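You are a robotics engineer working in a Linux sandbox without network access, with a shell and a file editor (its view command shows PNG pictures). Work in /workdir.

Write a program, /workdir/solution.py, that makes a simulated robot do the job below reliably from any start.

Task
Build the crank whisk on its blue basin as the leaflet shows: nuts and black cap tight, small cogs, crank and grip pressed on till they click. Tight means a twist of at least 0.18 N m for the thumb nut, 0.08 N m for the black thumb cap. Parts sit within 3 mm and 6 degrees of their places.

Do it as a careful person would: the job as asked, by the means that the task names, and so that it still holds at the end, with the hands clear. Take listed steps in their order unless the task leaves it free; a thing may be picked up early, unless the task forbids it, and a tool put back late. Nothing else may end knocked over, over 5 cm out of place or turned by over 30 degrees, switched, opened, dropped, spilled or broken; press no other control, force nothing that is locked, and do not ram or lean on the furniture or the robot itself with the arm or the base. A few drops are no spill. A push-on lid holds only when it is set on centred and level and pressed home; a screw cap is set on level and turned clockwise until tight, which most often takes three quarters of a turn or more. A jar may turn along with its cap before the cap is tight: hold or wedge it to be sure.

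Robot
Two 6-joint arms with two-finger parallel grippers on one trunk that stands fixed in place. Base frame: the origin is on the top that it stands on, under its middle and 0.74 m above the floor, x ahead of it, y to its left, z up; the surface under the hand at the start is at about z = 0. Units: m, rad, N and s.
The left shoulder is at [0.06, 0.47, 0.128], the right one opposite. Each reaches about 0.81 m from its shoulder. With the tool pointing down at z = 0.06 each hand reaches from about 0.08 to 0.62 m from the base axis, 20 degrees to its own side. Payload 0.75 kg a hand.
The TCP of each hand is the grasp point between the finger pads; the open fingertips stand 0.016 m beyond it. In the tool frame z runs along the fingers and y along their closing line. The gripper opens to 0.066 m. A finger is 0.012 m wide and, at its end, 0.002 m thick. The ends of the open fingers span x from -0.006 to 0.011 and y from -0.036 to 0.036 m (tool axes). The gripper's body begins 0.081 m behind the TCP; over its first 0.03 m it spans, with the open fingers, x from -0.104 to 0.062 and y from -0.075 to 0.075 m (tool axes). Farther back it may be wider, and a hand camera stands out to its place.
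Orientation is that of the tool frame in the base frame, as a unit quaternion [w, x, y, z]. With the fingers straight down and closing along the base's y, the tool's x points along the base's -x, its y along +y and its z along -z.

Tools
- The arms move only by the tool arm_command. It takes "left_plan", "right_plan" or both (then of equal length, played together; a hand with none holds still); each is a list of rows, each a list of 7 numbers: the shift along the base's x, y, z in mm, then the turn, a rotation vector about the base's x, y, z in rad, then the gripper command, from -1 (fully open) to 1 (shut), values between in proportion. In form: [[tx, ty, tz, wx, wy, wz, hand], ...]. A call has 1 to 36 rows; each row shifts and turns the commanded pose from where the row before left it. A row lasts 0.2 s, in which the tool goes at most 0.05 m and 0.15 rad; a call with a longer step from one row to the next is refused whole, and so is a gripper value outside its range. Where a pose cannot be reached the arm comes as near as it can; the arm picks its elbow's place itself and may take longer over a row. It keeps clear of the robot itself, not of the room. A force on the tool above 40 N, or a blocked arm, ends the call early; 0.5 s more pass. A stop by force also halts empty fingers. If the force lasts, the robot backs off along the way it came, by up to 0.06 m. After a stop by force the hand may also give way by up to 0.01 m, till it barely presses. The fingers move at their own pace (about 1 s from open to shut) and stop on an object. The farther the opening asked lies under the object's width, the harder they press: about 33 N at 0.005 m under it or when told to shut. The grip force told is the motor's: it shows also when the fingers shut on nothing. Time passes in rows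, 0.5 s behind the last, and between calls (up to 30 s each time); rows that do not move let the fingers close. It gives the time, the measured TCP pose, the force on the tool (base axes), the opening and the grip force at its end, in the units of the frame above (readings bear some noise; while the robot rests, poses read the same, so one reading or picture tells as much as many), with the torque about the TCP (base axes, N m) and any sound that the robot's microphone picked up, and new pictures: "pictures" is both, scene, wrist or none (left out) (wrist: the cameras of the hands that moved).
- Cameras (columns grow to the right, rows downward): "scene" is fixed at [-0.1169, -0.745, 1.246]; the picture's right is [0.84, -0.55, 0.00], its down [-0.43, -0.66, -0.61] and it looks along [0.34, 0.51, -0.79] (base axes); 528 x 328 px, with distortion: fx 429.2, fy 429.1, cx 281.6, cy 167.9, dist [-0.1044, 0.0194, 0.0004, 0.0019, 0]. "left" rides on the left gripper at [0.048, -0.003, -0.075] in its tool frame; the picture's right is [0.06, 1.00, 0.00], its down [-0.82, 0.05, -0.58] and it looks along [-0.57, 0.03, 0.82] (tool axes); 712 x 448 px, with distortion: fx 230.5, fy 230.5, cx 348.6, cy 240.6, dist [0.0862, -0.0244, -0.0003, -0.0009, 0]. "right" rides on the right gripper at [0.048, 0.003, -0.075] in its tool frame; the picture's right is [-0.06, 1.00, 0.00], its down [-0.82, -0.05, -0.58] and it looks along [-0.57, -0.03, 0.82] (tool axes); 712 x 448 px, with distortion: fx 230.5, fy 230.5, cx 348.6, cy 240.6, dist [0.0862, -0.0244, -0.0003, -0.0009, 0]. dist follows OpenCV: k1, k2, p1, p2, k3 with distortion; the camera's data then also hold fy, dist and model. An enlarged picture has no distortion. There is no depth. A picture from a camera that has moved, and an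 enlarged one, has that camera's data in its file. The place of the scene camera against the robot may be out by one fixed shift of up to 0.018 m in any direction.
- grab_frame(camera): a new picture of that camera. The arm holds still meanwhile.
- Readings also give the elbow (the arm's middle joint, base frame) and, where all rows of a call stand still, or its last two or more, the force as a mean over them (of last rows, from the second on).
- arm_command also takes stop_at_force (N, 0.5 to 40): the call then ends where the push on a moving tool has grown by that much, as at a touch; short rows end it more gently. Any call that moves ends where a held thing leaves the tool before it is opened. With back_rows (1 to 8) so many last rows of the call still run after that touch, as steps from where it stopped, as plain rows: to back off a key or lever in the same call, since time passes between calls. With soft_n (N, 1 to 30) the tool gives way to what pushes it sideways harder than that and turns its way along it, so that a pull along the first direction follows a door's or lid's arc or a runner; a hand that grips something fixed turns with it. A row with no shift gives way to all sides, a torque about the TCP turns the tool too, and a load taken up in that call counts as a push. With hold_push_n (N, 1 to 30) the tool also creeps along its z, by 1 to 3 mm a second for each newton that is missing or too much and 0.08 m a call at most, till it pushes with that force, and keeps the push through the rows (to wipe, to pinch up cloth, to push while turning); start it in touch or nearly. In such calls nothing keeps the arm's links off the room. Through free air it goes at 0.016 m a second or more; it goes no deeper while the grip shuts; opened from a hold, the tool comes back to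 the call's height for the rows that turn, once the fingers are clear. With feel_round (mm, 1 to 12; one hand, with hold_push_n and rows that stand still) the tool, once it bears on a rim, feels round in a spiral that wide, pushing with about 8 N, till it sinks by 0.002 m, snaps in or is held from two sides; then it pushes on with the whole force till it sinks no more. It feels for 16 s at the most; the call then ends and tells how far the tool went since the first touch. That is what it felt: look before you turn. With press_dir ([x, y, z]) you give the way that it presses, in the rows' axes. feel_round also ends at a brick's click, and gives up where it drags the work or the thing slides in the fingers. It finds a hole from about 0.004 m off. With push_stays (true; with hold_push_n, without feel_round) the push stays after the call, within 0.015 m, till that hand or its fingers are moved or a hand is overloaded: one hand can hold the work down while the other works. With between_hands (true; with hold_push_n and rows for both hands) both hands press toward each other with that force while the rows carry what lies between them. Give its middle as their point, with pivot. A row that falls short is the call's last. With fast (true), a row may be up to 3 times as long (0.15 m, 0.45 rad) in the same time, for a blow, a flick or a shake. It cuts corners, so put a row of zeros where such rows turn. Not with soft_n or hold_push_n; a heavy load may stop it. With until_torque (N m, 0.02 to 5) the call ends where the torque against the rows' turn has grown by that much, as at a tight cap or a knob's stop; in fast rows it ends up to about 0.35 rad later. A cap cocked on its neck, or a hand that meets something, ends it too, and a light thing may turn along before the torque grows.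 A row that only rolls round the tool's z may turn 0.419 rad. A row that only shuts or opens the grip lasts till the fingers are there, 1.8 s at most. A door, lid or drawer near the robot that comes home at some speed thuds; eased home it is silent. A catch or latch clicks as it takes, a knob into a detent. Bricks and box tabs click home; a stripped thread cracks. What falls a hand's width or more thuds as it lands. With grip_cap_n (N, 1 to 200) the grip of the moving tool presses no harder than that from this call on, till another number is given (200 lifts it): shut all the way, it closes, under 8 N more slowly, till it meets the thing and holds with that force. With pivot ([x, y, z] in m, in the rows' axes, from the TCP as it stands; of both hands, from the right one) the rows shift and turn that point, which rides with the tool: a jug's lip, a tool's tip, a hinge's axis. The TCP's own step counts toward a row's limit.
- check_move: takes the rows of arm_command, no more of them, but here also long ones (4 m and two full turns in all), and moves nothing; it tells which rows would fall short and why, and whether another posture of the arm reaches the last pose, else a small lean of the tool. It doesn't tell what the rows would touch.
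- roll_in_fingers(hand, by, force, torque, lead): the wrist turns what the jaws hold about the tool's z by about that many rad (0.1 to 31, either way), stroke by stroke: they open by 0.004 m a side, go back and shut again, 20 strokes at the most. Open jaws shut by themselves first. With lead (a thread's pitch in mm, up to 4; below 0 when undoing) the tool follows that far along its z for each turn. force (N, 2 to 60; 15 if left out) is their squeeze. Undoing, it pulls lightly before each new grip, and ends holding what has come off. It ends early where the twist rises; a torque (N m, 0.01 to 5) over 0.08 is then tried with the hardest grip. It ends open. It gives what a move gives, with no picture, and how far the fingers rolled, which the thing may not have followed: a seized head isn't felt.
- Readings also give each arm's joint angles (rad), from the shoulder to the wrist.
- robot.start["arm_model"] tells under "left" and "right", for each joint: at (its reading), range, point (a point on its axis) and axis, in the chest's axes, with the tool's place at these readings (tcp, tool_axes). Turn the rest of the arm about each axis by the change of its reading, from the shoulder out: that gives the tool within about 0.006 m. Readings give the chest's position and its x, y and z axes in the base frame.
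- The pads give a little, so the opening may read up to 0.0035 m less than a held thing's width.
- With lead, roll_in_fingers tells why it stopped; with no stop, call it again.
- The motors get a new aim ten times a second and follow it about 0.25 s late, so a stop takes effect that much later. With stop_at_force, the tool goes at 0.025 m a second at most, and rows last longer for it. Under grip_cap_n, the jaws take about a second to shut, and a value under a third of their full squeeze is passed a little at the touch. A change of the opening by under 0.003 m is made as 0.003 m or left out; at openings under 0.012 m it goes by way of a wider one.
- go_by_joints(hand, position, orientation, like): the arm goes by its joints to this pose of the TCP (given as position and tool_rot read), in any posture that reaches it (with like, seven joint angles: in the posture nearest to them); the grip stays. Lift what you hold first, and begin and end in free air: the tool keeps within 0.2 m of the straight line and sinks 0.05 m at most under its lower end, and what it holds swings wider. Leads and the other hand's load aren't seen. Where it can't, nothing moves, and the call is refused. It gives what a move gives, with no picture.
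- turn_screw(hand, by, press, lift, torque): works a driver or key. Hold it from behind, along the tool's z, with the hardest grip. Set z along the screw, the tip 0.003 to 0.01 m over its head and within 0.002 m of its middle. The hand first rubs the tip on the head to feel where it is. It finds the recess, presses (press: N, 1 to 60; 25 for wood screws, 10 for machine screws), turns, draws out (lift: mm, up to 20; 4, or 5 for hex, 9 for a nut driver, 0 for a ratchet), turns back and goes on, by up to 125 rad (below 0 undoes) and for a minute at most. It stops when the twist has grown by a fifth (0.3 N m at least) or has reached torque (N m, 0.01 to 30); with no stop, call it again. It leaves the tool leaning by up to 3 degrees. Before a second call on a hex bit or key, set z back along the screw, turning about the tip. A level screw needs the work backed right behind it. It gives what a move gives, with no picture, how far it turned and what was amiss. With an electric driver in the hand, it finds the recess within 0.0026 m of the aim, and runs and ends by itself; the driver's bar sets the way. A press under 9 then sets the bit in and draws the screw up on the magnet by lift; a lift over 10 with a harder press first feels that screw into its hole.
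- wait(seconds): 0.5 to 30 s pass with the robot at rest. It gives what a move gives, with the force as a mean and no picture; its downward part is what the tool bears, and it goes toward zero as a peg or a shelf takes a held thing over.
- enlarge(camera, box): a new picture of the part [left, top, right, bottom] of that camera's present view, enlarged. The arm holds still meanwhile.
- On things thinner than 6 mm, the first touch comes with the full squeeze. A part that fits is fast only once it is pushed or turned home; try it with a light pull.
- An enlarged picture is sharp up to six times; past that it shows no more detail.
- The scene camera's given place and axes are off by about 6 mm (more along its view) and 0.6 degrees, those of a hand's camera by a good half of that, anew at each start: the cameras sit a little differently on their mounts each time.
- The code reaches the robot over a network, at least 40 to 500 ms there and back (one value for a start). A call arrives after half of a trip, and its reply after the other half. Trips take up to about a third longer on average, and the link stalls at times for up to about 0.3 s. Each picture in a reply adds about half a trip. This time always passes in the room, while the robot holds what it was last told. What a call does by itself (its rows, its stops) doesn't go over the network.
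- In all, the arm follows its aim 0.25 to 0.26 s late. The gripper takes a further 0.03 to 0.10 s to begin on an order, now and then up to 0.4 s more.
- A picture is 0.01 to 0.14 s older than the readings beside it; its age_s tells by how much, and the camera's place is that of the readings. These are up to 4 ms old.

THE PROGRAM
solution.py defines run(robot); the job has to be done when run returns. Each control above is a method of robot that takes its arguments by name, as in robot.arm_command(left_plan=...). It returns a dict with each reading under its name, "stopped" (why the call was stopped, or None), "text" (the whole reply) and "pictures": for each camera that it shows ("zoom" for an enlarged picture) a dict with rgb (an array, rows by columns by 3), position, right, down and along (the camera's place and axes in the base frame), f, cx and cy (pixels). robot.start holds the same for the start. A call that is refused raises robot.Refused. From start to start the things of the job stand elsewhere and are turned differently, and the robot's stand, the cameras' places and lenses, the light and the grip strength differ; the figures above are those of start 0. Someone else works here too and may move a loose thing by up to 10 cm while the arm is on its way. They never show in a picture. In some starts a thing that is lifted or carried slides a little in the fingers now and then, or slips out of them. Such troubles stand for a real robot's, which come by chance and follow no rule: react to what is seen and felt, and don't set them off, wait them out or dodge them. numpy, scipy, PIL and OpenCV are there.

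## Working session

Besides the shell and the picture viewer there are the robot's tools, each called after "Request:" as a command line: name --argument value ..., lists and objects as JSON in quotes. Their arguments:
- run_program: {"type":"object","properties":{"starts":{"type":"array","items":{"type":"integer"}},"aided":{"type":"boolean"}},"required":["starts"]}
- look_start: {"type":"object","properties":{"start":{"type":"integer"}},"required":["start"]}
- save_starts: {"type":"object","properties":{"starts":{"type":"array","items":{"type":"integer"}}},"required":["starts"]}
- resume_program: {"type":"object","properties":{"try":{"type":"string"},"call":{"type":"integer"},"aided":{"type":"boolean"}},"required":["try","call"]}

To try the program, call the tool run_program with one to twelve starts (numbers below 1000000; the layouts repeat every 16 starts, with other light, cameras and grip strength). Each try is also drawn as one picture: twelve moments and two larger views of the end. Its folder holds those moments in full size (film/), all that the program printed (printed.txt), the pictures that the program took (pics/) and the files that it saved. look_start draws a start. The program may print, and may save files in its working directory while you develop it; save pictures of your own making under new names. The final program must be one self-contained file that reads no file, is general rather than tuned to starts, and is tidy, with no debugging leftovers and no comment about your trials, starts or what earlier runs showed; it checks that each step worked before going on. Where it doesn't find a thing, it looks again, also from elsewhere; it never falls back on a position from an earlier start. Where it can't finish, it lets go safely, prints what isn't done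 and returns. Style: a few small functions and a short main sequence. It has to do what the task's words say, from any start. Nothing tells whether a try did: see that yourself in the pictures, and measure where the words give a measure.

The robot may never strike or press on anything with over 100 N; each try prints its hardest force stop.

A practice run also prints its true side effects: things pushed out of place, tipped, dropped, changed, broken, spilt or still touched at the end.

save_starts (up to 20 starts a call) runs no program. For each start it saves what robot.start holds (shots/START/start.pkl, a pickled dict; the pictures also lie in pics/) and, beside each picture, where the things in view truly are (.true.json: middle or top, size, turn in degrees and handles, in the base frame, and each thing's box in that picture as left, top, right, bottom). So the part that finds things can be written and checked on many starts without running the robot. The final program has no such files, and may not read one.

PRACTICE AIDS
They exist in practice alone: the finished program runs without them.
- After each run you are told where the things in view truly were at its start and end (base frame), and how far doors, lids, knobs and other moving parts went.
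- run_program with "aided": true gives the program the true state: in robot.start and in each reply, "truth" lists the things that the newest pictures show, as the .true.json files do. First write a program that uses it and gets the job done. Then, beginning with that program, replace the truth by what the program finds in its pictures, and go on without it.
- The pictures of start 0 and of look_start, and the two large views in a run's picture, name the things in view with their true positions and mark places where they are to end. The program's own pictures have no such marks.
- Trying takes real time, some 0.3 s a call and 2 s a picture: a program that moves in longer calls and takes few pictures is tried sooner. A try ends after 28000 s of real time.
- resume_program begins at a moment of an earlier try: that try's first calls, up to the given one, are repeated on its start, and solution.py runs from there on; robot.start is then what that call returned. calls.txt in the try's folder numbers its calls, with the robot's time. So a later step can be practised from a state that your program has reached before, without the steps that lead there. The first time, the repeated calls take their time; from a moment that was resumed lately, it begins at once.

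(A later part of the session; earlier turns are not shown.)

Request:
run_program --starts '[202,208,209,210,211,212,213,214,215,221]' --aided true

```text
start 202: the program ran to its end; ended at 2162 s after 1405 calls; force stops 0; side effects: none; picture: runs/040_start202/film.png
truly, at the start (base frame, m): eared whisking basin middle [0.345, 0.0, 0.072], turned -90.0 degrees; whisk bridge middle [0.335, 0.3, 0.061], turned -90.0 degrees; wire beater middle [0.488, 0.139, 0.068], turned -26.0 degrees; wire beater middle [0.601, 0.282, 0.022], turned 70.0 degrees; splash guard middle [0.457, -0.225, 0.027], turned -90.0 degrees; splash guard middle [0.367, -0.225, 0.027], turned -90.0 degrees; drive cog middle [0.197, -0.171, 0.038], turned -103.0 degrees; cog housing middle [0.253, -0.241, 0.026], turned -173.0 degrees; small cog middle [0.431, -0.349, 0.022], turned -38.0 degrees; thumb nut middle [0.202, 0.286, 0.02], turned 52.0 degrees; small cog middle [0.22, -0.356, 0.022], turned -128.0 degrees; thumb nut middle [0.189, 0.032, 0.02], turned 76.0 degrees; crank arm middle [0.407, -0.447, 0.027], turned 11.0 degrees; black thumb cap middle [0.234, 0.397, 0.021], turned -172.0 degrees; crank grip middle [0.315, -0.375, 0.024], turned -173.0 degrees; whisk board middle [0.345, 0.0, 0.016], turned -90.0 degrees
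truly, at the end (base frame, m): eared whisking basin middle [0.345, 0.0, 0.072], turned -89.0 degrees; whisk bridge middle [0.346, 0.0, 0.144], turned -89.0 degrees; wire beater middle [0.346, -0.033, 0.08], turned -47.0 degrees; wire beater middle [0.345, 0.035, 0.08], turned 134.0 degrees; splash guard middle [0.292, -0.001, 0.115], turned 90.0 degrees; splash guard middle [0.401, 0.001, 0.115], turned -89.0 degrees; drive cog middle [0.346, 0.0, 0.143], turned -145.0 degrees; cog housing middle [0.346, 0.0, 0.131], turned 91.0 degrees; small cog middle [0.346, -0.033, 0.128], turned -130.0 degrees; thumb nut middle [0.347, -0.097, 0.125], turned -179.0 degrees; small cog middle [0.345, 0.035, 0.128], turned 118.0 degrees; thumb nut middle [0.344, 0.097, 0.125], turned 17.0 degrees; crank arm middle [0.346, -0.026, 0.172], turned -89.0 degrees; black thumb cap middle [0.346, 0.0, 0.179], turned -88.0 degrees; crank grip middle [0.347, -0.056, 0.185], turned -92.0 degrees

start 208: the program ran to its end; ended at 2389 s after 1642 calls; force stops 0; side effects: none; picture: runs/040_start208/film.png
truly, at the start (base frame, m): eared whisking basin middle [0.345, 0.0, 0.072], turned -90.0 degrees; whisk bridge middle [0.335, 0.3, 0.061], turned -90.0 degrees; wire beater middle [0.504, 0.146, 0.068], turned 80.0 degrees; wire beater middle [0.473, 0.341, 0.068], turned 51.0 degrees; splash guard middle [0.457, -0.225, 0.027], turned -90.0 degrees; splash guard middle [0.198, -0.125, 0.027], turned -83.0 degrees; drive cog middle [0.384, -0.298, 0.038], turned -108.0 degrees; cog housing middle [0.459, -0.434, 0.026], turned 110.0 degrees; small cog middle [0.204, -0.021, 0.022], turned -89.0 degrees; thumb nut middle [0.267, 0.169, 0.02], turned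 -70.0 degrees; small cog middle [0.47, -0.334, 0.022], turned 143.0 degrees; thumb nut middle [0.215, 0.165, 0.02], turned -175.0 degrees; crank arm middle [0.223, -0.302, 0.027], turned 152.0 degrees; black thumb cap middle [0.236, 0.236, 0.021], turned -98.0 degrees; crank grip middle [0.309, -0.412, 0.025], turned 77.0 degrees; whisk board middle [0.345, 0.0, 0.016], turned -90.0 degrees
truly, at the end (base frame, m): eared whisking basin middle [0.35, -0.002, 0.072], turned -91.0 degrees; whisk bridge middle [0.35, -0.003, 0.144], turned -91.0 degrees; wire beater middle [0.349, -0.036, 0.08], turned 62.0 degrees; wire beater middle [0.35, 0.032, 0.08], turned -3.0 degrees; splash guard middle [0.295, -0.001, 0.115], turned 89.0 degrees; splash guard middle [0.405, -0.002, 0.115], turned -91.0 degrees; drive cog middle [0.35, -0.003, 0.143], turned -53.0 degrees; cog housing middle [0.351, -0.003, 0.131], turned 90.0 degrees; small cog middle [0.35, 0.032, 0.128], turned -39.0 degrees; thumb nut middle [0.349, -0.099, 0.125], turned -79.0 degrees; small cog middle [0.349, -0.036, 0.128], turned 109.0 degrees; thumb nut middle [0.35, 0.095, 0.125], turned 152.0 degrees; crank arm middle [0.351, -0.029, 0.172], turned -89.0 degrees; black thumb cap middle [0.35, -0.003, 0.179], turned 82.0 degrees; crank grip middle [0.351, -0.059, 0.185], turned -81.0 degrees
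Mishap: the guard does not go on.

start 209: the program ran to its end; ended at 2247 s after 1544 calls; force stops 0; side effects: none; picture: runs/040_start209/film.png
truly, at the start (base frame, m): eared whisking basin middle [0.345, 0.0, 0.072], turned -90.0 degrees; whisk bridge middle [0.335, 0.3, 0.061], turned -90.0 degrees; wire beater middle [0.48, 0.186, 0.068], turned 29.0 degrees; wire beater middle [0.422, 0.367, 0.068], turned 119.0 degrees; splash guard middle [0.457, -0.225, 0.027], turned -90.0 degrees; splash guard middle [0.367, -0.225, 0.027], turned -90.0 degrees; drive cog middle [0.221, -0.24, 0.038], turned 47.0 degrees; cog housing middle [0.455, -0.39, 0.026], turned -90.0 degrees; small cog middle [0.168, 0.069, 0.016], turned 101.0 degrees; thumb nut middle [0.409, 0.164, 0.02], turned -129.0 degrees; small cog middle [0.2, 0.02, 0.022], turned -44.0 degrees; thumb nut middle [0.214, 0.146, 0.02], turned 127.0 degrees; crank arm middle [0.281, -0.349, 0.027], turned -164.0 degrees; black thumb cap middle [0.25, 0.423, 0.021], turned -78.0 degrees; crank grip middle [0.29, -0.425, 0.024], turned -16.0 degrees; whisk board middle [0.345, 0.0, 0.016], turned -90.0 degrees
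truly, at the end (base frame, m): eared whisking basin middle [0.348, -0.003, 0.072], turned -93.0 degrees; whisk bridge middle [0.347, -0.002, 0.144], turned -94.0 degrees; wire beater middle [0.35, 0.032, 0.08], turned -4.0 degrees; wire beater middle [0.346, -0.036, 0.08], turned 61.0 degrees; splash guard middle [0.402, -0.004, 0.115], turned -93.0 degrees; splash guard middle [0.292, 0.001, 0.115], turned 87.0 degrees; drive cog middle [0.347, -0.002, 0.143], turned -34.0 degrees; cog housing middle [0.348, -0.002, 0.131], turned 87.0 degrees; thumb nut middle [0.342, -0.099, 0.125], turned -129.0 degrees; thumb nut middle [0.353, 0.094, 0.125], turned 86.0 degrees; crank arm middle [0.345, -0.027, 0.172], turned -95.0 degrees; black thumb cap middle [0.347, -0.002, 0.179], turned -1.0 degrees; crank grip middle [0.343, -0.058, 0.185], turned -114.0 degrees; whisk leaflet middle [0.627, -0.316, 0.133], turned -91.0 degrees
Mishap: the small cog is not well in the hand.

start 210: the program ran to its end; ended at 1922 s after 1347 calls; force stops 0; side effects: none; picture: runs/040_start210/film.png
truly, at the start (base frame, m): eared whisking basin middle [0.345, 0.05, 0.072], turned -90.0 degrees; whisk bridge middle [0.335, 0.35, 0.061], turned -90.0 degrees; wire beater middle [0.47, 0.219, 0.068], turned 6.0 degrees; wire beater middle [0.492, 0.338, 0.068], turned -115.0 degrees; splash guard middle [0.457, -0.175, 0.027], turned -90.0 degrees; splash guard middle [0.264, -0.215, 0.027], turned -65.0 degrees; drive cog middle [0.263, -0.429, 0.032], turned -6.0 degrees; cog housing middle [0.414, -0.33, 0.026], turned 58.0 degrees; small cog middle [0.326, -0.343, 0.022], turned 148.0 degrees; thumb nut middle [0.166, 0.249, 0.008], turned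 165.0 degrees; small cog middle [0.218, 0.011, 0.022], turned -70.0 degrees; thumb nut middle [0.259, 0.438, 0.02], turned 59.0 degrees; crank arm middle [0.162, -0.112, 0.019], turned 88.0 degrees; black thumb cap middle [0.41, 0.389, 0.021], turned -67.0 degrees; crank grip middle [0.232, -0.365, 0.024], turned -82.0 degrees; whisk board middle [0.345, 0.05, 0.016], turned -90.0 degrees
truly, at the end (base frame, m): eared whisking basin middle [0.343, 0.051, 0.072], turned -88.0 degrees; whisk bridge middle [0.343, 0.052, 0.144], turned -87.0 degrees; wire beater middle [0.344, 0.017, 0.08], turned -27.0 degrees; wire beater middle [0.341, 0.085, 0.08], turned -146.0 degrees; splash guard middle [0.397, 0.054, 0.115], turned -87.0 degrees; splash guard middle [0.288, 0.048, 0.115], turned 93.0 degrees; drive cog middle [0.343, 0.052, 0.143], turned 147.0 degrees; cog housing middle [0.343, 0.051, 0.131], turned -87.0 degrees; small cog middle [0.344, 0.017, 0.128], turned 73.0 degrees; thumb nut middle [0.338, 0.148, 0.125], turned 46.0 degrees; small cog middle [0.341, 0.085, 0.128], turned 130.0 degrees; thumb nut middle [0.347, -0.046, 0.125], turned 144.0 degrees; crank arm middle [0.345, 0.026, 0.172], turned -85.0 degrees; black thumb cap middle [0.343, 0.052, 0.179], turned 3.0 degrees; crank grip middle [0.347, -0.004, 0.185], turned -105.0 degrees
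Mishap: the crank is not where it was.

start 211: the program ran to its end; ended at 3064 s after 1891 calls; force stops 0; side effects: none; picture: runs/040_start211/film.png
truly, at the start (base frame, m): eared whisking basin middle [0.345, 0.0, 0.072], turned -90.0 degrees; whisk bridge middle [0.335, 0.3, 0.061], turned -90.0 degrees; wire beater middle [0.468, 0.19, 0.068], turned -53.0 degrees; wire beater middle [0.06, 0.279, 0.022], turned -111.0 degrees; splash guard middle [0.457, -0.225, 0.027], turned -90.0 degrees; splash guard middle [0.367, -0.225, 0.027], turned -90.0 degrees; drive cog middle [0.273, -0.48, 0.032], turned -87.0 degrees; cog housing middle [0.443, -0.435, 0.026], turned -69.0 degrees; small cog middle [0.184, -0.241, 0.022], turned 116.0 degrees; thumb nut middle [0.183, -0.051, 0.02], turned -139.0 degrees; small cog middle [0.231, -0.121, 0.022], turned 86.0 degrees; thumb nut middle [0.417, 0.356, 0.02], turned 2.0 degrees; crank arm middle [0.349, -0.433, 0.027], turned -61.0 degrees; black thumb cap middle [0.215, 0.386, 0.021], turned -36.0 degrees; crank grip middle [0.289, -0.35, 0.024], turned 84.0 degrees; whisk leaflet middle [0.625, -0.27, 0.133], turned -90.0 degrees
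truly, at the end (base frame, m): eared whisking basin middle [0.346, -0.001, 0.072], turned -90.0 degrees; whisk bridge middle [0.347, -0.001, 0.144], turned -90.0 degrees; wire beater middle [0.346, -0.035, 0.08], turned -78.0 degrees; wire beater middle [0.346, 0.033, 0.08], turned 166.0 degrees; splash guard middle [0.402, 0.0, 0.115], turned -90.0 degrees; splash guard middle [0.291, -0.001, 0.115], turned 90.0 degrees; drive cog middle [0.347, -0.002, 0.143], turned 115.0 degrees; cog housing middle [0.347, -0.002, 0.131], turned -90.0 degrees; thumb nut middle [0.346, -0.098, 0.125], turned 167.0 degrees; thumb nut middle [0.347, 0.096, 0.125], turned -66.0 degrees; crank arm middle [0.346, -0.027, 0.172], turned -92.0 degrees; black thumb cap middle [0.347, -0.001, 0.179], turned 63.0 degrees; crank grip middle [0.345, -0.057, 0.185], turned -70.0 degrees
Mishap: the bridge does not go on.
Mishap: the thumb nut has slipped out.
Mishap: the thumb cap is not where it was.

start 212: the program ran to its end; ended at 1892 s after 1397 calls; force stops 0; side effects: none; picture: runs/040_start212/film.png
truly, at the start (base frame, m): eared whisking basin middle [0.345, 0.0, 0.072], turned -90.0 degrees; whisk bridge middle [0.335, 0.3, 0.061], turned -90.0 degrees; wire beater middle [0.48, 0.208, 0.068], turned -153.0 degrees; wire beater middle [0.487, 0.342, 0.068], turned -55.0 degrees; splash guard middle [0.426, -0.268, 0.027], turned 100.0 degrees; splash guard middle [0.191, -0.213, 0.027], turned -104.0 degrees; drive cog middle [0.338, -0.237, 0.038], turned 146.0 degrees; cog housing middle [0.442, -0.474, 0.023], turned 7.0 degrees; small cog middle [0.192, -0.017, 0.022], turned -162.0 degrees; thumb nut middle [0.31, -0.145, 0.02], turned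 4.0 degrees; small cog middle [0.395, -0.158, 0.022], turned -128.0 degrees; thumb nut middle [0.273, 0.249, 0.02], turned 59.0 degrees; crank arm middle [0.321, -0.319, 0.027], turned 115.0 degrees; black thumb cap middle [0.233, 0.055, 0.021], turned -47.0 degrees; crank grip middle [0.229, -0.334, 0.024], turned 90.0 degrees; whisk board middle [0.345, 0.0, 0.016], turned -90.0 degrees
truly, at the end (base frame, m): eared whisking basin middle [0.346, -0.002, 0.072], turned -89.0 degrees; whisk bridge middle [0.346, -0.001, 0.144], turned 91.0 degrees; wire beater middle [0.346, -0.036, 0.08], turned 178.0 degrees; wire beater middle [0.346, 0.033, 0.08], turned -104.0 degrees; splash guard middle [0.402, 0.0, 0.115], turned -89.0 degrees; splash guard middle [0.291, -0.004, 0.115], turned 91.0 degrees; drive cog middle [0.346, -0.001, 0.143], turned 129.0 degrees; cog housing middle [0.346, -0.001, 0.131], turned 91.0 degrees; thumb nut middle [0.347, -0.099, 0.125], turned 0.0 degrees; small cog middle [0.346, -0.036, 0.128], turned -109.0 degrees; thumb nut middle [0.345, 0.095, 0.125], turned 18.0 degrees; crank arm middle [0.346, -0.027, 0.172], turned -90.0 degrees; black thumb cap middle [0.346, -0.001, 0.179], turned -59.0 degrees; crank grip middle [0.345, -0.057, 0.185], turned -66.0 degrees

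start 213: the program ran to its end; ended at 2101 s after 1705 calls; force stops 0; side effects: none; picture: runs/040_start213/film.png
truly, at the start (base frame, m): eared whisking basin middle [0.345, 0.0, 0.072], turned -90.0 degrees; whisk bridge middle [0.335, 0.3, 0.061], turned -90.0 degrees; wire beater middle [0.488, 0.065, 0.068], turned -14.0 degrees; wire beater middle [0.469, 0.394, 0.068], turned -90.0 degrees; splash guard middle [0.457, -0.225, 0.027], turned -90.0 degrees; splash guard middle [0.378, -0.252, 0.027], turned 94.0 degrees; drive cog middle [0.274, -0.279, 0.038], turned 118.0 degrees; cog housing middle [0.284, -0.431, 0.026], turned -120.0 degrees; small cog middle [0.203, 0.077, 0.022], turned -60.0 degrees; thumb nut middle [0.184, 0.136, 0.02], turned -35.0 degrees; small cog middle [0.453, -0.474, 0.01], turned -29.0 degrees; thumb nut middle [0.184, 0.327, 0.02], turned 113.0 degrees; crank arm middle [0.192, -0.246, 0.027], turned 118.0 degrees; black thumb cap middle [0.533, 0.277, 0.013], turned 98.0 degrees; crank grip middle [0.198, -0.129, 0.025], turned -52.0 degrees; whisk board middle [0.345, 0.0, 0.016], turned -90.0 degrees
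truly, at the end (base frame, m): eared whisking basin middle [0.344, -0.003, 0.072], turned -92.0 degrees; whisk bridge middle [0.345, -0.003, 0.144], turned 89.0 degrees; wire beater middle [0.343, -0.037, 0.08], turned -31.0 degrees; wire beater middle [0.345, 0.031, 0.08], turned -137.0 degrees; splash guard middle [0.4, -0.004, 0.115], turned -91.0 degrees; splash guard middle [0.29, -0.001, 0.115], turned 89.0 degrees; drive cog middle [0.344, -0.003, 0.143], turned -152.0 degrees; cog housing middle [0.344, -0.003, 0.131], turned 90.0 degrees; small cog middle [0.345, 0.031, 0.128], turned 170.0 degrees; thumb nut middle [0.347, 0.094, 0.125], turned -29.0 degrees; small cog middle [0.343, -0.037, 0.128], turned 105.0 degrees; thumb nut middle [0.341, -0.1, 0.125], turned -129.0 degrees; crank arm middle [0.343, -0.029, 0.172], turned -93.0 degrees; black thumb cap middle [0.345, -0.003, 0.179], turned -119.0 degrees; crank grip middle [0.341, -0.059, 0.185], turned 176.0 degrees
Mishap: the bridge does not go on.
Mishap: the guard is not where it was.

start 214: the program ran to its end; ended at 2511 s after 1733 calls; force stops 0; side effects: none; picture: runs/040_start214/film.png
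truly, at the start (base frame, m): eared whisking basin middle [0.345, 0.0, 0.072], turned -90.0 degrees; whisk bridge middle [0.335, 0.3, 0.061], turned -90.0 degrees; wire beater middle [0.502, 0.123, 0.068], turned 37.0 degrees; wire beater middle [0.417, 0.39, 0.068], turned 62.0 degrees; splash guard middle [0.457, -0.225, 0.027], turned -90.0 degrees; splash guard middle [0.346, -0.253, 0.027], turned -95.0 degrees; drive cog middle [0.403, -0.484, 0.031], turned -39.0 degrees; cog housing middle [0.359, -0.394, 0.026], turned 12.0 degrees; small cog middle [0.232, 0.015, 0.022], turned 140.0 degrees; thumb nut middle [0.192, 0.082, 0.02], turned -151.0 degrees; small cog middle [0.491, -0.378, 0.022], turned -169.0 degrees; thumb nut middle [0.425, 0.21, 0.02], turned -42.0 degrees; crank arm middle [0.2, -0.218, 0.027], turned 135.0 degrees; black thumb cap middle [0.209, 0.429, 0.021], turned -58.0 degrees; crank grip middle [0.293, -0.279, 0.024], turned -20.0 degrees; whisk board middle [0.345, 0.0, 0.016], turned -90.0 degrees
truly, at the end (base frame, m): eared whisking basin middle [0.345, 0.001, 0.072], turned -92.0 degrees; whisk bridge middle [0.345, 0.0, 0.144], turned 88.0 degrees; wire beater middle [0.344, -0.033, 0.08], turned 14.0 degrees; wire beater middle [0.346, 0.035, 0.08], turned 14.0 degrees; splash guard middle [0.398, -0.001, 0.115], turned -92.0 degrees; splash guard middle [0.289, 0.004, 0.115], turned 88.0 degrees; drive cog middle [0.345, 0.0, 0.143], turned 102.0 degrees; cog housing middle [0.346, 0.001, 0.131], turned -93.0 degrees; small cog middle [0.346, 0.035, 0.128], turned -11.0 degrees; thumb nut middle [0.348, 0.098, 0.125], turned -175.0 degrees; small cog middle [0.344, -0.033, 0.128], turned 11.0 degrees; thumb nut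 middle [0.342, -0.096, 0.125], turned -83.0 degrees; crank arm middle [0.344, -0.025, 0.172], turned -91.0 degrees; black thumb cap middle [0.345, 0.0, 0.179], turned 37.0 degrees; crank grip middle [0.344, -0.056, 0.185], turned -50.0 degrees
Mishap: the bridge does not go on.

start 215: the program ran to its end; ended at 1908 s after 1434 calls; force stops 0; side effects: none; picture: runs/040_start215/film.png
truly, at the start (base frame, m): eared whisking basin middle [0.345, -0.05, 0.072], turned -90.0 degrees; whisk bridge middle [0.335, 0.25, 0.061], turned -90.0 degrees; wire beater middle [0.478, 0.159, 0.068], turned 37.0 degrees; wire beater middle [0.184, 0.149, 0.068], turned -2.0 degrees; splash guard middle [0.426, -0.304, 0.027], turned -4.0 degrees; splash guard middle [0.24, -0.514, 0.026], turned 25.0 degrees; drive cog middle [0.189, -0.209, 0.038], turned -177.0 degrees; cog housing middle [0.455, -0.44, 0.026], turned -90.0 degrees; small cog middle [0.299, -0.197, 0.022], turned 151.0 degrees; thumb nut middle [0.519, 0.25, 0.012], turned 104.0 degrees; small cog middle [0.169, -0.317, 0.016], turned -164.0 degrees; thumb nut middle [0.22, 0.367, 0.02], turned -123.0 degrees; crank arm middle [0.304, -0.321, 0.027], turned -65.0 degrees; black thumb cap middle [0.403, 0.328, 0.021], turned -110.0 degrees; crank grip middle [0.313, -0.419, 0.024], turned -62.0 degrees; whisk board middle [0.345, -0.05, 0.016], turned -90.0 degrees
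truly, at the end (base frame, m): eared whisking basin middle [0.343, -0.053, 0.072], turned -95.0 degrees; whisk bridge middle [0.343, -0.054, 0.144], turned 84.0 degrees; wire beater middle [0.346, -0.02, 0.08], turned 10.0 degrees; wire beater middle [0.34, -0.087, 0.08], turned -5.0 degrees; splash guard middle [0.398, -0.058, 0.115], turned -96.0 degrees; splash guard middle [0.289, -0.048, 0.115], turned 85.0 degrees; drive cog middle [0.343, -0.054, 0.143], turned 164.0 degrees; cog housing middle [0.344, -0.053, 0.131], turned -96.0 degrees; small cog middle [0.346, -0.02, 0.128], turned 139.0 degrees; thumb nut middle [0.352, 0.043, 0.125], turned -18.0 degrees; thumb nut middle [0.334, -0.15, 0.125], turned 37.0 degrees; crank arm middle [0.341, -0.08, 0.172], turned -95.0 degrees; black thumb cap middle [0.343, -0.054, 0.179], turned 70.0 degrees; crank grip middle [0.338, -0.11, 0.185], turned -129.0 degrees
Mishap: the small cog is not well in the hand.
Mishap: the small cog has slipped.
Mishap: the thumb cap is not where it was.
Mishap: the guard is not in its place.

start 221: the program ran to its end; ended at 1762 s after 1354 calls; force stops 0; side effects: none; picture: runs/040_start221/film.png
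truly, at the start (base frame, m): eared whisking basin middle [0.345, -0.05, 0.072], turned -90.0 degrees; whisk bridge middle [0.335, 0.25, 0.061], turned -90.0 degrees; wire beater middle [0.48, 0.033, 0.068], turned -112.0 degrees; wire beater middle [0.458, 0.205, 0.068], turned -79.0 degrees; splash guard middle [0.457, -0.275, 0.027], turned -90.0 degrees; splash guard middle [0.367, -0.275, 0.027], turned -90.0 degrees; drive cog middle [0.199, -0.289, 0.038], turned -93.0 degrees; cog housing middle [0.448, -0.402, 0.026], turned 169.0 degrees; small cog middle [0.254, -0.524, 0.01], turned 171.0 degrees; thumb nut middle [0.196, 0.151, 0.02], turned 33.0 degrees; small cog middle [0.184, -0.1, 0.022], turned -22.0 degrees; thumb nut middle [0.202, 0.242, 0.02], turned -172.0 degrees; crank arm middle [0.347, -0.488, 0.027], turned 6.0 degrees; black thumb cap middle [0.216, -0.05, 0.021], turned -88.0 degrees; crank grip middle [0.516, -0.562, 0.012], turned -96.0 degrees; whisk board middle [0.345, -0.05, 0.016], turned -90.0 degrees
truly, at the end (base frame, m): eared whisking basin middle [0.35, -0.054, 0.072], turned -97.0 degrees; whisk bridge middle [0.35, -0.055, 0.144], turned 83.0 degrees; wire beater middle [0.346, -0.088, 0.08], turned -142.0 degrees; splash guard middle [0.296, -0.047, 0.115], turned 83.0 degrees; splash guard middle [0.404, -0.061, 0.115], turned -97.0 degrees; drive cog middle [0.35, -0.055, 0.143], turned 144.0 degrees; cog housing middle [0.351, -0.053, 0.133], turned -97.0 degrees; thumb nut middle [0.362, 0.042, 0.125], turned 10.0 degrees; small cog middle [0.355, -0.02, 0.128], turned -1.0 degrees; thumb nut middle [0.338, -0.15, 0.125], turned 23.0 degrees; crank arm middle [0.346, -0.08, 0.172], turned -98.0 degrees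; black thumb cap middle [0.35, -0.055, 0.179], turned -81.0 degrees; crank grip middle [0.342, -0.11, 0.185], turned 42.0 degrees; whisk leaflet middle [0.629, -0.324, 0.133], turned -89.0 degrees
Mishap: the thumb nut is not where it was.
```

```bash
cd /workdir; for s in 202 208 209 210 211 212 213 214 215 221; do echo -n "$s: "; grep -E "^CENTRE|done guard" runs/040_start$s/log.txt | sed -E 's/== CK done guard.*/|/; s/CENTRE //' | tr '\n' ' '; echo; done; awk '/INSTALL housing/,/INSTALL crank/' runs/040_start221/log.txt | grep -v "\[k" | cut -c1-170 | tail -32
```

```text
202: [-0.12  0.56] [0.54 0.55] | [-0.47  0.47] [ 0.68 -0.08] | 
208: [-0.73  2.95] [-0.3   2.53] [-0.76  1.58] | [-1.02  1.91] [0.17 0.73] | 
209: [-0.13  2.46] [0.41 1.57] | [0.84 0.11] [-1.55  0.01] | 
210: [-0.17 -0.18] | [ 0.41 -1.04] [-0.26 -0.26] | 
211: [-0.96 -1.37] [-1.15 -0.64] | [-1.56  0.96] [-0.55 -0.24] | 
212: [ 1.26 -0.84] [0.14 1.39] | [0.67 0.2 ] [-0.76 -1.01] | 
213: [0.69 1.85] [0.38 0.52] | [1.11 2.17] [0.33 0.34] | 
214: [1.03 2.2 ] [-1.82 -1.1 ] [-1.27  1.49] | [2.   0.76] [-0.45 -0.41] | 
215: [-0.46  1.6 ] [0.68 2.39] [-0.14  0.55] | [-1.22 -1.04] [-1.28  1.32] [-0.39  0.07] | 
221: [0.76 1.43] [-0.17 -0.44] | [-0.52 -1.66] [-0.13 -0.16] | 
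    aim 2 0.88 above -0.598
  width 54.9 30.5 held0 [ 3.67 -0.18 28.39]
  see housing 0.8 at [ 102.97 -352.64   42.79] moved [-0.35 -0.2   0.05 -0.02  0.04 -0.08] | err [-0.1   0.43  0.69] tilt 0.4/0 yaw 169.0
  held [ 3.97 -0.45 28.3 ] [-0.12  0.01 -0.99] width 54.9
  travel right [  5.89  -4.67 223.95] spare 1.868 top 238.452
  see housing 0.8 at [  6.19  -3.4  195.7 ] moved [-0.15  0.22  0.03  0.19  0.4   0.05] | err [-0.64 -0.44  0.6 ] tilt 0.7/0 yaw -96.0
  held [ 3.76 -0.28 28.3 ] [-0.12  0.   -0.99] width 54.9
  see whisk 0.84 at [ 4.95 -5.09 -0.  ] moved [-1.09  0.02  0.12 -0.   -0.01  0.  ] | err [-0.06 -0.09 -0.1 ] tilt 0.0/0 yaw -97.0
  see housing 0.86 at [  5.21  -5.52 140.51] moved [-0.    0.04  0.02 -0.    0.09 -0.  ] | err [ 0.25 -0.51  0.41] tilt 0.2/0 yaw -96.0
  held [ 3.73 -0.27 28.29] [-0.12  0.   -0.99] width 54.9
  see whisk 0.75 at [ 4.99 -4.99 -0.05] moved [ 0.06  0.09 -0.05  0.02 -0.1  -0.  ] | err [-0.11 -0.01 -0.15] tilt 0.1/0 yaw -97.0
    aim 1 0.618 above 5.35
  lower 0 [ 0.27 -0.59 20.35  0.38 -0.24 -0.02] lead [ -1. -48.   7.   4. -11.  -3.]
  lower 0 [-0.14 -1.48 16.46  0.23 -0.06 -0.16] lead [-1. -7. -5.  4. -2. -5.]
  lower 0 [-0.04 -0.98 15.06  0.23 -0.06 -0.15] lead [-1. -1. -7.  4.  1. -5.]
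  lower 0 [-0.12 -1.3   7.99 -0.41  0.44 -0.12] lead [-0. -6. -8.  3.  1. -4.]
  lower 0 [-0.21 -1.27  5.12 -0.72  0.6  -0.1 ] lead [-1. -4. -8.  4.  1. -4.]
    aim 2 0.49 above 5.325
  lower 0 [ 0.7   0.39  4.83  0.78 -0.34  0.37] lead [-0. -6.  3.  3. -7.  1.]
  lower 0 [ 0.94  0.93  4.53  0.86 -0.41  0.2 ] lead [-1.  1.  2.  4. -4. -2.]
  lower 0 [ 0.34  0.43  2.73  0.87 -0.24  0.06] lead [ 0. 10. -5.  1.  1. -3.]
  lower 1 [0.34 0.33 2.54 0.47 0.17 0.07] lead [  1.   2.   8.  -0. -11.  -2.]
  lower 1 [ 0.33  0.41  2.43  0.63  0.18 -0.09] lead [ 2. 12.  5. -2. -7. -4.]
  see housing 0.93 at [  5.51  -4.29 119.88] moved [ 0.27  0.32  0.01  1.9  -1.01 -0.14] | err [-0.69 -0.91  0.77] tilt 2.7/2 yaw -97.0
  held [ 3.38 -0.5  28.32] [-0.09  0.01 -1.  ] width 54.9
  on [ 0.7   0.74  2.44  2.54 -0.83 -0.22]
    relax [ -0.1  -18.12  -4.83   0.05  -1.07  -1.04] 
  see whisk 0.54 at [ 5.12 -5.28 -0.46] moved [ 0.3  -0.25 -0.4  -0.12 -0.15  0.39] | err [-0.04 -0.16 -0.56] tilt 0.2/0 yaw -97.0
  see housing 0.76 at [  5.44  -4.2  119.89] moved [ 0.61  0.85  2.84  1.55 -0.21 -0.53] | err [-0.61 -0.58  0.78] tilt 1.6/2 yaw -97.0
  seated [ 0.61  0.85  2.84  1.55 -0.21 -0.53] basin [ 4.84 -5.05 -6.  ]
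== CK done housing call 975 t 1320.5
INSTALL crank [ 0.  0. 50.]
```

```bash
cd /workdir && for s in 211 213 214; do echo "== $s"; awk '/INSTALL bridge/,/FAILED/' runs/040_start$s/log.txt | grep -v -E "\[k|relax|aim " | cut -c1-165 | sed -E 's/  +/ /g' | head -42; done
```

```text
== 211
INSTALL bridge [ 0. 0. 95.5]
 route bridge 1.248 direct 1.248 left take 0.164 put 1.084 left 0.0 G [ 0.25 -0.07 -0.97] 10 to [ 0.53 -1.06 107.5 ] [0. 0. 1.]
 travel left [-20.02 303.12 114.1 ] spare 0.363 top 177.387
 see bridge 0.84 at [ -9.07 299.58 24.86] moved [ 0.3 -1.23 0.65 -0.22 0.05 -0.08] | err [ 0.87 -0.47 0.86] tilt 0.1/0 yaw -90.0
 see bridge 0.83 at [ -9.15 299.78 24.61] moved [-0.07 0.2 -0.25 0.08 -0.01 0.07] | err [ 0.79 -0.32 0.61] tilt 0.2/0 yaw -90.0
 width 9.2 33.4 held0 [11.56 -1.77 48.48]
 see bridge 0.82 at [-10.03 303.13 53.77] moved [ 0.95 1.69 0.6 0.17 -0.49 -0.21] | err [ 0.86 -0.23 0.77] tilt 0.6/0 yaw -90.0
 held [10.96 0.12 48.05] [-0.24 0.01 -0.97] width 9.2
 travel left [ -0.67 -1.35 204.78] spare 0.887 top 220.661
 see bridge 0.74 at [ 2.57 -0.46 156.04] moved [-0.09 0.05 0.06 0.14 0.2 -0.02] | err [-0.35 -0.51 1.04] tilt 0.2/0 yaw -90.0
 held [11.04 0.14 47.97] [-0.25 0.01 -0.97] width 9.2
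 see whisk 0.59 at [ 0.52 -0.1 -0.3 ] moved [-0.01 0.95 -0.31 0.04 -0.34 0.04] | err [ 0.16 -0.15 -0.4 ] tilt 0.3/0 yaw -90.0
 see bridge 0.75 at [ -0.97 -0.79 143.87] moved [ 0.1 0.11 -0.09 0.09 -0.2 -0.01] | err [-0.01 -0.92 0.87] tilt 0.2/0 yaw -90.0
 held [11. 0.27 48.08] [-0.24 0.01 -0.97] width 9.2
 see whisk 0.48 at [ 0.94 -0.93 -0.36] moved [ 1.06 -0.74 -0.05 -0.12 -0.23 0.04] | err [ 0.69 -0.8 -0.46] tilt 0.3/0 yaw -90.0
 lower 0 [ 0.14 0.57 35.08 -0.77 -0.19 0.22] lead [ 1. -4. -18. 5. -3. 5.]
 lower 0 [ 1.36 0.28 30.4 -0.27 -0.13 -0.06] lead [ -0. -7. -14. 3. -3. -1.]
 lower 0 [ 1.28 -0.12 26.33 0.09 0.05 -0.01] lead [ 0. -9. -12. 3. -4. 0.]
 lower 0 [ 1.97 -1.03 25.32 -0.03 -0.05 -0.02] lead [ 0. -4. -13. 2. 1. 1.]
 lower 0 [ 1.97 -1.03 25.32 -0.03 -0.05 -0.02] lead [ 0. 4. -13. 2. 1. 1.]
 lower 0 [-0.12 0.41 15.56 0.99 0.76 -0. ] lead [ 0. -9. -21. 6. 11. -3.]
 lower 0 [ 0.82 -0.9 15.2 -0.83 -0.21 -0.1 ] lead [ -0. -6. -21. 6. 10. -4.]
 lower 0 [ 0.65 -0.81 14.98 -0.64 -0.34 0.15] lead [ 2. -1. -18. 1. 6. 2.]
 lower 0 [ 0.74 -0.9 10.8 -0.39 -0.24 0.21] lead [ 2. 1. -23. 0. 11. 4.]
 lower 0 [ 0.84 -0.91 10.8 -0.4 -0.24 0.21] lead [ 2. 7. -23. 0. 11. 4.]
 lower 1 [ 0.73 -0.11 10.76 -0.12 0.18 0.2 ] lead [ -1. 2. -12. 5. 8. 4.]
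 lower 1 [ 0.85 -0.51 10.63 -0.15 -0.04 0.22] lead [ 1. 10. -14. 1. 11. 6.]
 lower 2 [-0.16 0.73 18.09 -0.58 -0.24 -0.32] lead [ 0. -5. -5. -1. 5. -1.]
 lower 2 [-0.76 1.34 13.54 -0.09 0.06 -0.25] lead [ 0. -5. -7. -0. 3. -0.]
 lower 2 [-0.97 1.24 10.67 0.05 0.27 -0.23] lead [-0. -2. -9. 2. 6. 0.]
 lower 2 [-0.86 1.34 10.67 0.16 0.26 -0.22] lead [-0. 4. -6. 1. 3. -0.]
 lower 3 [-0.03 -1.07 9.64 -0.1 -0.07 -0.24] lead [ 2. -0. -4. -2. 4. -7.]
 lower 3 [-0.36 -0.57 9.45 -0.1 0.06 -0.12] lead [ 1. 8. -6. -0. 4. -6.]
 lower 4 [-0.17 -0.99 11.64 -0.47 -0.01 0.07] lead [ -1. -56. -1. 1. -10. -6.]
 lower 4 [ 1.11 -1.32 10.61 -0.86 -0.19 0.28] lead [ -2. -11. -12. 1. 4. -1.]
 lower 4 [ 1.11 -1.32 10.61 -0.86 -0.19 0.28] lead [ -2. -4. -12. 1. 4. -1.]
 lower 4 [ 1.22 -1.22 10.59 -0.76 -0.32 0.3 ] lead [ -1. 3. -12. -2. 3. 0.]
 lower 5 [ 0.32 -0.49 10.35 -0.34 0.09 -0.03] lead [-2. -2. -2. -2. 1. -3.]
 lower 5 [ 0.32 -0.61 10.25 -0.37 0.09 0.31] lead [-2. 4. -0. -3. -0. 4.]
 lower 5 [ 0.62 -0.62 10.15 -0.38 0.1 0.42] lead [-2. 10. 1. -3. -0. 5.]
 lower 6 [ 1.38 0.6 11.37 -0.05 -0.41 0.01] lead [ 2. -13. 2. 6. -3. -2.]
 lower 6 [ 1.59 0.1 10.56 -0.06 -0.53 0.02] lead [ 3. -7. 1. 4. -0. -0.]
== 213
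INSTALL bridge [ 0. 0. 95.5]
 route bridge 1.329 direct 1.329 left take 0.324 put 1.005 left 0.0 G [-0.37 0.1 -0.92] 10 to [ -0.15 -0.32 107.35] [0. 0. 1.]
 travel left [ 10.54 288.45 106.88] spare 0.932 top 185.31
 see bridge 0.81 at [-10.41 299.65 25.01] moved [-1.11 3.03 4.38 -1.5 0.91 -0.32] | err [-0.36 -0.49 1.01] tilt 0.2/0 yaw -90.0
 see bridge 0.84 at [-10.44 299.44 24.77] moved [-0.04 -0.21 -0.24 -0.11 -0.11 0.12] | err [-0.47 -0.63 0.77] tilt 0.1/0 yaw -90.0
 width 9.3 32.8 held0 [-12.4 -1.48 46.66]
 see bridge 0.61 at [-12.49 299.53 49.99] moved [ 0.24 0.13 -2.26 0.68 -0.26 -0.1 ] | err [-0.31 -1.09 -2.02] tilt 1.0/2 yaw -90.0
 held [-13.47 -1.38 48.66] [ 0.38 0.02 -0.92] width 9.3
 travel left [ -6.07 1.09 205.5 ] spare 0.172 top 224.447
 see bridge 0.58 at [ 0.17 -1.25 154.57] moved [-0.05 -0.1 -0.16 0.58 -0. 0.08] | err [ 1.12 1.28 -2.43] tilt 0.7/1 yaw 90.0
 held [-13.55 -1.27 48.8 ] [ 0.38 0.03 -0.92] width 9.3
 see whisk 0.74 at [-0.11 0.48 0. ] moved [ 0.03 0.8 0.15 0.01 0.33 -0.01] | err [ 0.24 0.47 -0.1 ] tilt 0.3/0 yaw -90.0
 see bridge 0.59 at [ 0.05 0.45 145.09] moved [ 0.02 -0.05 -0.05 0.02 -0.06 -0. ] | err [ 0.96 0.55 -2.91] tilt 0.2/2 yaw 90.0
 held [-13.54 -1.23 48.86] [ 0.38 0.03 -0.92] width 9.3
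 see whisk 0.75 at [ 0.14 0.28 -0.05] moved [-0.37 -0.17 -0.05 -0.01 0.29 0.01] | err [ 0.45 0.3 -0.15] tilt 0.3/0 yaw -90.0
 lower 0 [-0.03 -0.28 33.7 -0.64 -0.46 0.1 ] lead [ -2. -50. -2. 9. -2. -2.]
 lower 0 [ 0.78 0.11 33.69 -0.47 -0.8 0.27] lead [ 0. -10. -2. 1. -3. 3.]
 lower 0 [ 1.22 0.13 29.86 -0.1 -0.73 0.22] lead [-0. -9. -3. -1. -2. 2.]
 lower 0 [ 0.95 0.26 26.42 0.26 -0.54 0.28] lead [ 0. -8. -3. -0. -3. 3.]
 lower 0 [ 0.76 0.58 22.8 0.52 -0.44 0.23] lead [ 0. -3. -9. -1. 1. 4.]
 lower 0 [ 0.9 0.61 19.06 0.89 -0.26 0.18] lead [-0. -3. -8. -0. 1. 2.]
 lower 0 [-0.45 0.49 18.04 -0.11 -0.16 0.01] lead [-2. -9. -9. 2. -3. -3.]
 lower 0 [-0.25 0.49 17.65 -0.11 -0.16 0.02] lead [-3. -2. -9. 2. -2. -3.]
 lower 0 [-0.1 0.53 11.49 0.39 0.12 -0.02] lead [ -3. -5. -11. 3. 0. -4.]
 lower 0 [-0.74 0.2 10.57 -0.56 0.11 0.07] lead [ -5. -12. -5. 1. -7. -3.]
 lower 0 [-0.55 0.18 10.47 -0.61 0.01 0.3 ] lead [-4. -4. -6. -2. -6. 2.]
 lower 0 [-0.32 -0.09 8.45 -0.31 0.08 0. ] lead [-5. -2. -3. -1. -7. -4.]
 lower 0 [-0.28 -0.28 7.96 -0.2 -0.29 -0.19] lead [-2. 6. -7. -9. -3. -3.]
 lower 1 [-0.27 -0.47 7.75 -0.06 -0.31 -0.28] lead [-1. 4. -4. -8. -1. -8.]
 lower 1 [-0.17 -0.48 7.54 0.03 -0.32 -0.15] lead [-1. 9. -1. -9. -4. -6.]
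 lower 2 [-1.05 1.49 12.67 -0.46 -0.01 0.09] lead [ -4. -51. -5. -1. -4. 3.]
 lower 2 [-1.15 1.19 12.87 -0.46 -0.01 0.09] lead [ -3. -10. -3. -1. -5. 4.]
 lower 2 [-1.04 0.51 11.07 -0.4 0.09 -0.14] lead [-4. -6. -3. 1. -2. -1.]
 lower 2 [-1.1 0.53 8.54 -0.05 0.05 -0.18] lead [-2. -4. -2. -3. -3. 0.]
 lower 2 [-1. 0.43 8.14 -0.06 -0.06 -0.17] lead [-2. 4. -4. -5. -1. 2.]
 lower 3 [-0.69 -0.26 7.53 0.07 -0.08 -0.26] lead [-1. -1. 1. -2. -2. -9.]
 lower 3 [-0.38 0.04 7.23 0.18 -0.2 -0.23] lead [-1. 6. 0. -5. -2. -8.]
 lower 4 [ 0.86 -0.81 11.18 -0.58 -0.11 0.08] lead [-12. -49. -12. -3. -11. -1.]
 lower 4 [ 0.66 -0.8 11.58 -0.56 -0.12 -0.04] lead [-12. -7. -11. -3. -11. -4.]
 lower 4 [ 0.38 -0.59 9.65 -0.35 -0.02 0.11] lead [-12. -3. -11. -4. -13. -0.]
 lower 4 [ 0.6 -1.08 7.65 -0.2 -0.16 -0.07] lead [-10. 1. -13. -7. -9. -1.]
 lower 4 [ 1.31 -1.18 7.43 -0.01 -0.28 0.08] lead [-10. 4. -7. -11. -14. 1.]
== 214
INSTALL bridge [ 0. 0. 95.5]
 route bridge 1.264 direct 1.264 left take 0.567 put 0.697 left 0.0 G [ 0.37 -0.1 -0.92] 10 to [ 0.01 -0.24 106.79] [0. 0. 1.]
 travel left [-25.69 304.38 112.94] spare 1.32 top 188.199
 see bridge 0.84 at [ -9.28 299.97 25.1 ] moved [-0.4 -0.35 0.21 -0.11 0.16 0.05] | err [ 0.75 -0.12 1.1 ] tilt 0.1/0 yaw -90.0
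 see bridge 0.83 at [ -9.23 299.95 25.24] moved [ 0.05 -0.01 0.15 0.05 -0.11 0.03] | err [ 0.72 -0.17 1.24] tilt 0.2/0 yaw -90.0
 width 9.2 32.8 held0 [17.3 -0.67 47.82]
 see bridge 0.81 at [-11.76 301.64 52.86] moved [-0.16 1.2 -0.46 -0.06 0.06 0.21] | err [ 0.33 -0.42 0.86] tilt 0.2/0 yaw -90.0
 held [17.91 0.44 48.07] [-0.38 -0. -0.93] width 9.2
 travel left [ -1.69 -0.18 206.06] spare 2.034 top 224.476
 see bridge 0.78 at [ 1.34 -0.18 154.32] moved [-0.04 -0.01 -0.04 0. 0.1 -0.03] | err [ 0.63 -0.27 0.32] tilt 0.5/0 yaw -90.0
 held [17.96 0.42 48.09] [-0.38 -0. -0.92] width 9.2
 see whisk 0.56 at [ 0.2 -0.1 -1.01] moved [ 0.19 0.13 -0.3 0.09 -0.1 -0.1 ] | err [ 0.09 -0.2 -1.11] tilt 0.1/0 yaw -90.0
 see bridge 0.78 at [ 1.03 1.8 142.14] moved [ 0. 0.02 0.07 -0. -0.05 -0.01] | err [-0.04 -0.2 0.14] tilt 0.1/0 yaw -90.0
 held [17.93 0.44 48.03] [-0.38 -0. -0.92] width 9.2
 see whisk 0.49 at [ 0.3 -0.39 -0.73] moved [ 0.29 -0.12 0.29 0.17 0.02 -0.18] | err [ 0.31 -0.57 -0.83] tilt 0.2/0 yaw -90.0
 lower 0 [-2.58 -0.29 32.01 -0.35 -0.09 -0.62] lead [ -4. -47. -11. 9. -7. -10.]
 lower 0 [-1.84 -3.06 33.18 -1.04 -0.44 -0.26] lead [-2. -5. -9. 5. 2. 2.]
 lower 0 [-1.98 -2.73 30.05 -0.45 -0.53 -0.28] lead [ 1. -5. -8. -1. -1. 3.]
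 lower 0 [-2.07 -2.48 25.51 -0.06 -0.21 -0.3 ] lead [-1. -4. -9. 2. -1. 2.]
 lower 0 [-1.97 -2.58 25.41 -0.06 -0.21 -0.3 ] lead [-1. 2. -9. 2. -1. 2.]
 lower 1 [-1.32 -2.28 25.4 0.24 -0.6 -0.25] lead [ 2. 0. -6. -0. 4. 0.]
 lower 1 [-1.54 -1.7 25.38 0.35 -0.48 -0.12] lead [ 2. 7. -5. 1. 0. 1.]
 lower 2 [-0.13 0.32 31.57 -0.95 -0.24 0.01] lead [ 0. -51. -3. 5. -1. 2.]
 lower 2 [ 0.07 0.35 30.37 -0.94 -0.24 -0.09] lead [-0. -9. -7. 5. 3. 1.]
 lower 2 [-0.23 0.55 29.64 -0.82 -0.25 -0.07] lead [ 0. -2. -8. 4. 3. 3.]
 lower 2 [ 0.09 1.2 22.82 -0.11 0.03 0.08] lead [-0. -7. -9. 3. 2. 4.]
 lower 0 [ 0.01 1.33 20.49 0.14 0.11 0.02] lead [ 0. -3. -10. 2. 2. 4.]
 lower 0 [-0.81 1.26 18.31 -0.55 0.09 -0.03] lead [ -1. -14. -7. 3. 5. 6.]
 lower 0 [-0.9 1.27 17.48 -0.43 0.08 -0.01] lead [-0. -8. -7. 1. 4. 7.]
 lower 0 [-1.48 1.42 13.85 -0.02 0.36 -0.17] lead [-0. -7. -6. 4. 2. 3.]
 lower 0 [-0.11 0.12 10.31 -0.22 -0.04 0.09] lead [ 1. -8. -4. 2. -0. 2.]
 lower 0 [-0.65 -0.35 10.76 -0.88 0. -0.13] lead [ -0. -10. -7. 2. 3. -2.]
 lower 0 [-0.64 -0.25 10.23 -0.77 -0.01 -0.11] lead [ 0. -4. -7. 1. 2. -2.]
 lower 0 [-0.55 -0.45 10.26 -0.88 0. -0.13] lead [-0. 4. -8. 2. 4. -2.]
 lower 1 [ 0.28 0.72 10.24 -0.48 -0.15 0.17] lead [ 0. 1. -3. -1. 0. -0.]
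 lower 1 [ 0.26 0.6 10.03 -0.5 -0.12 0.29] lead [ 0. 7. -2. -1. -0. 2.]
 lower 2 [-0.92 1.05 13.69 -0.5 -0.05 -0.33] lead [ 0. -52. -15. 3. -1. -5.]
 lower 2 [-0.44 -0.09 15.44 -0.9 -0.22 -0.16] lead [ 0. -8. -13. 2. 2. -0.]
 lower 2 [-0.43 -0.37 14.66 -0.87 -0.12 -0.27] lead [ -0. -3. -12. 5. 2. -3.]
 lower 2 [-0.51 -0.03 10.31 -0.49 0.06 -0.31] lead [ -0. -2. -15. 5. 4. -3.]
 lower 2 [-0.31 -0.13 10.29 -0.5 -0.05 -0.3 ] lead [ 0. 6. -16. 3. 6. -2.]
 lower 3 [ 0.09 -0.41 10.43 -0.37 -0.02 0.29] lead [ 1. -1. -4. -2. -0. 1.]
```

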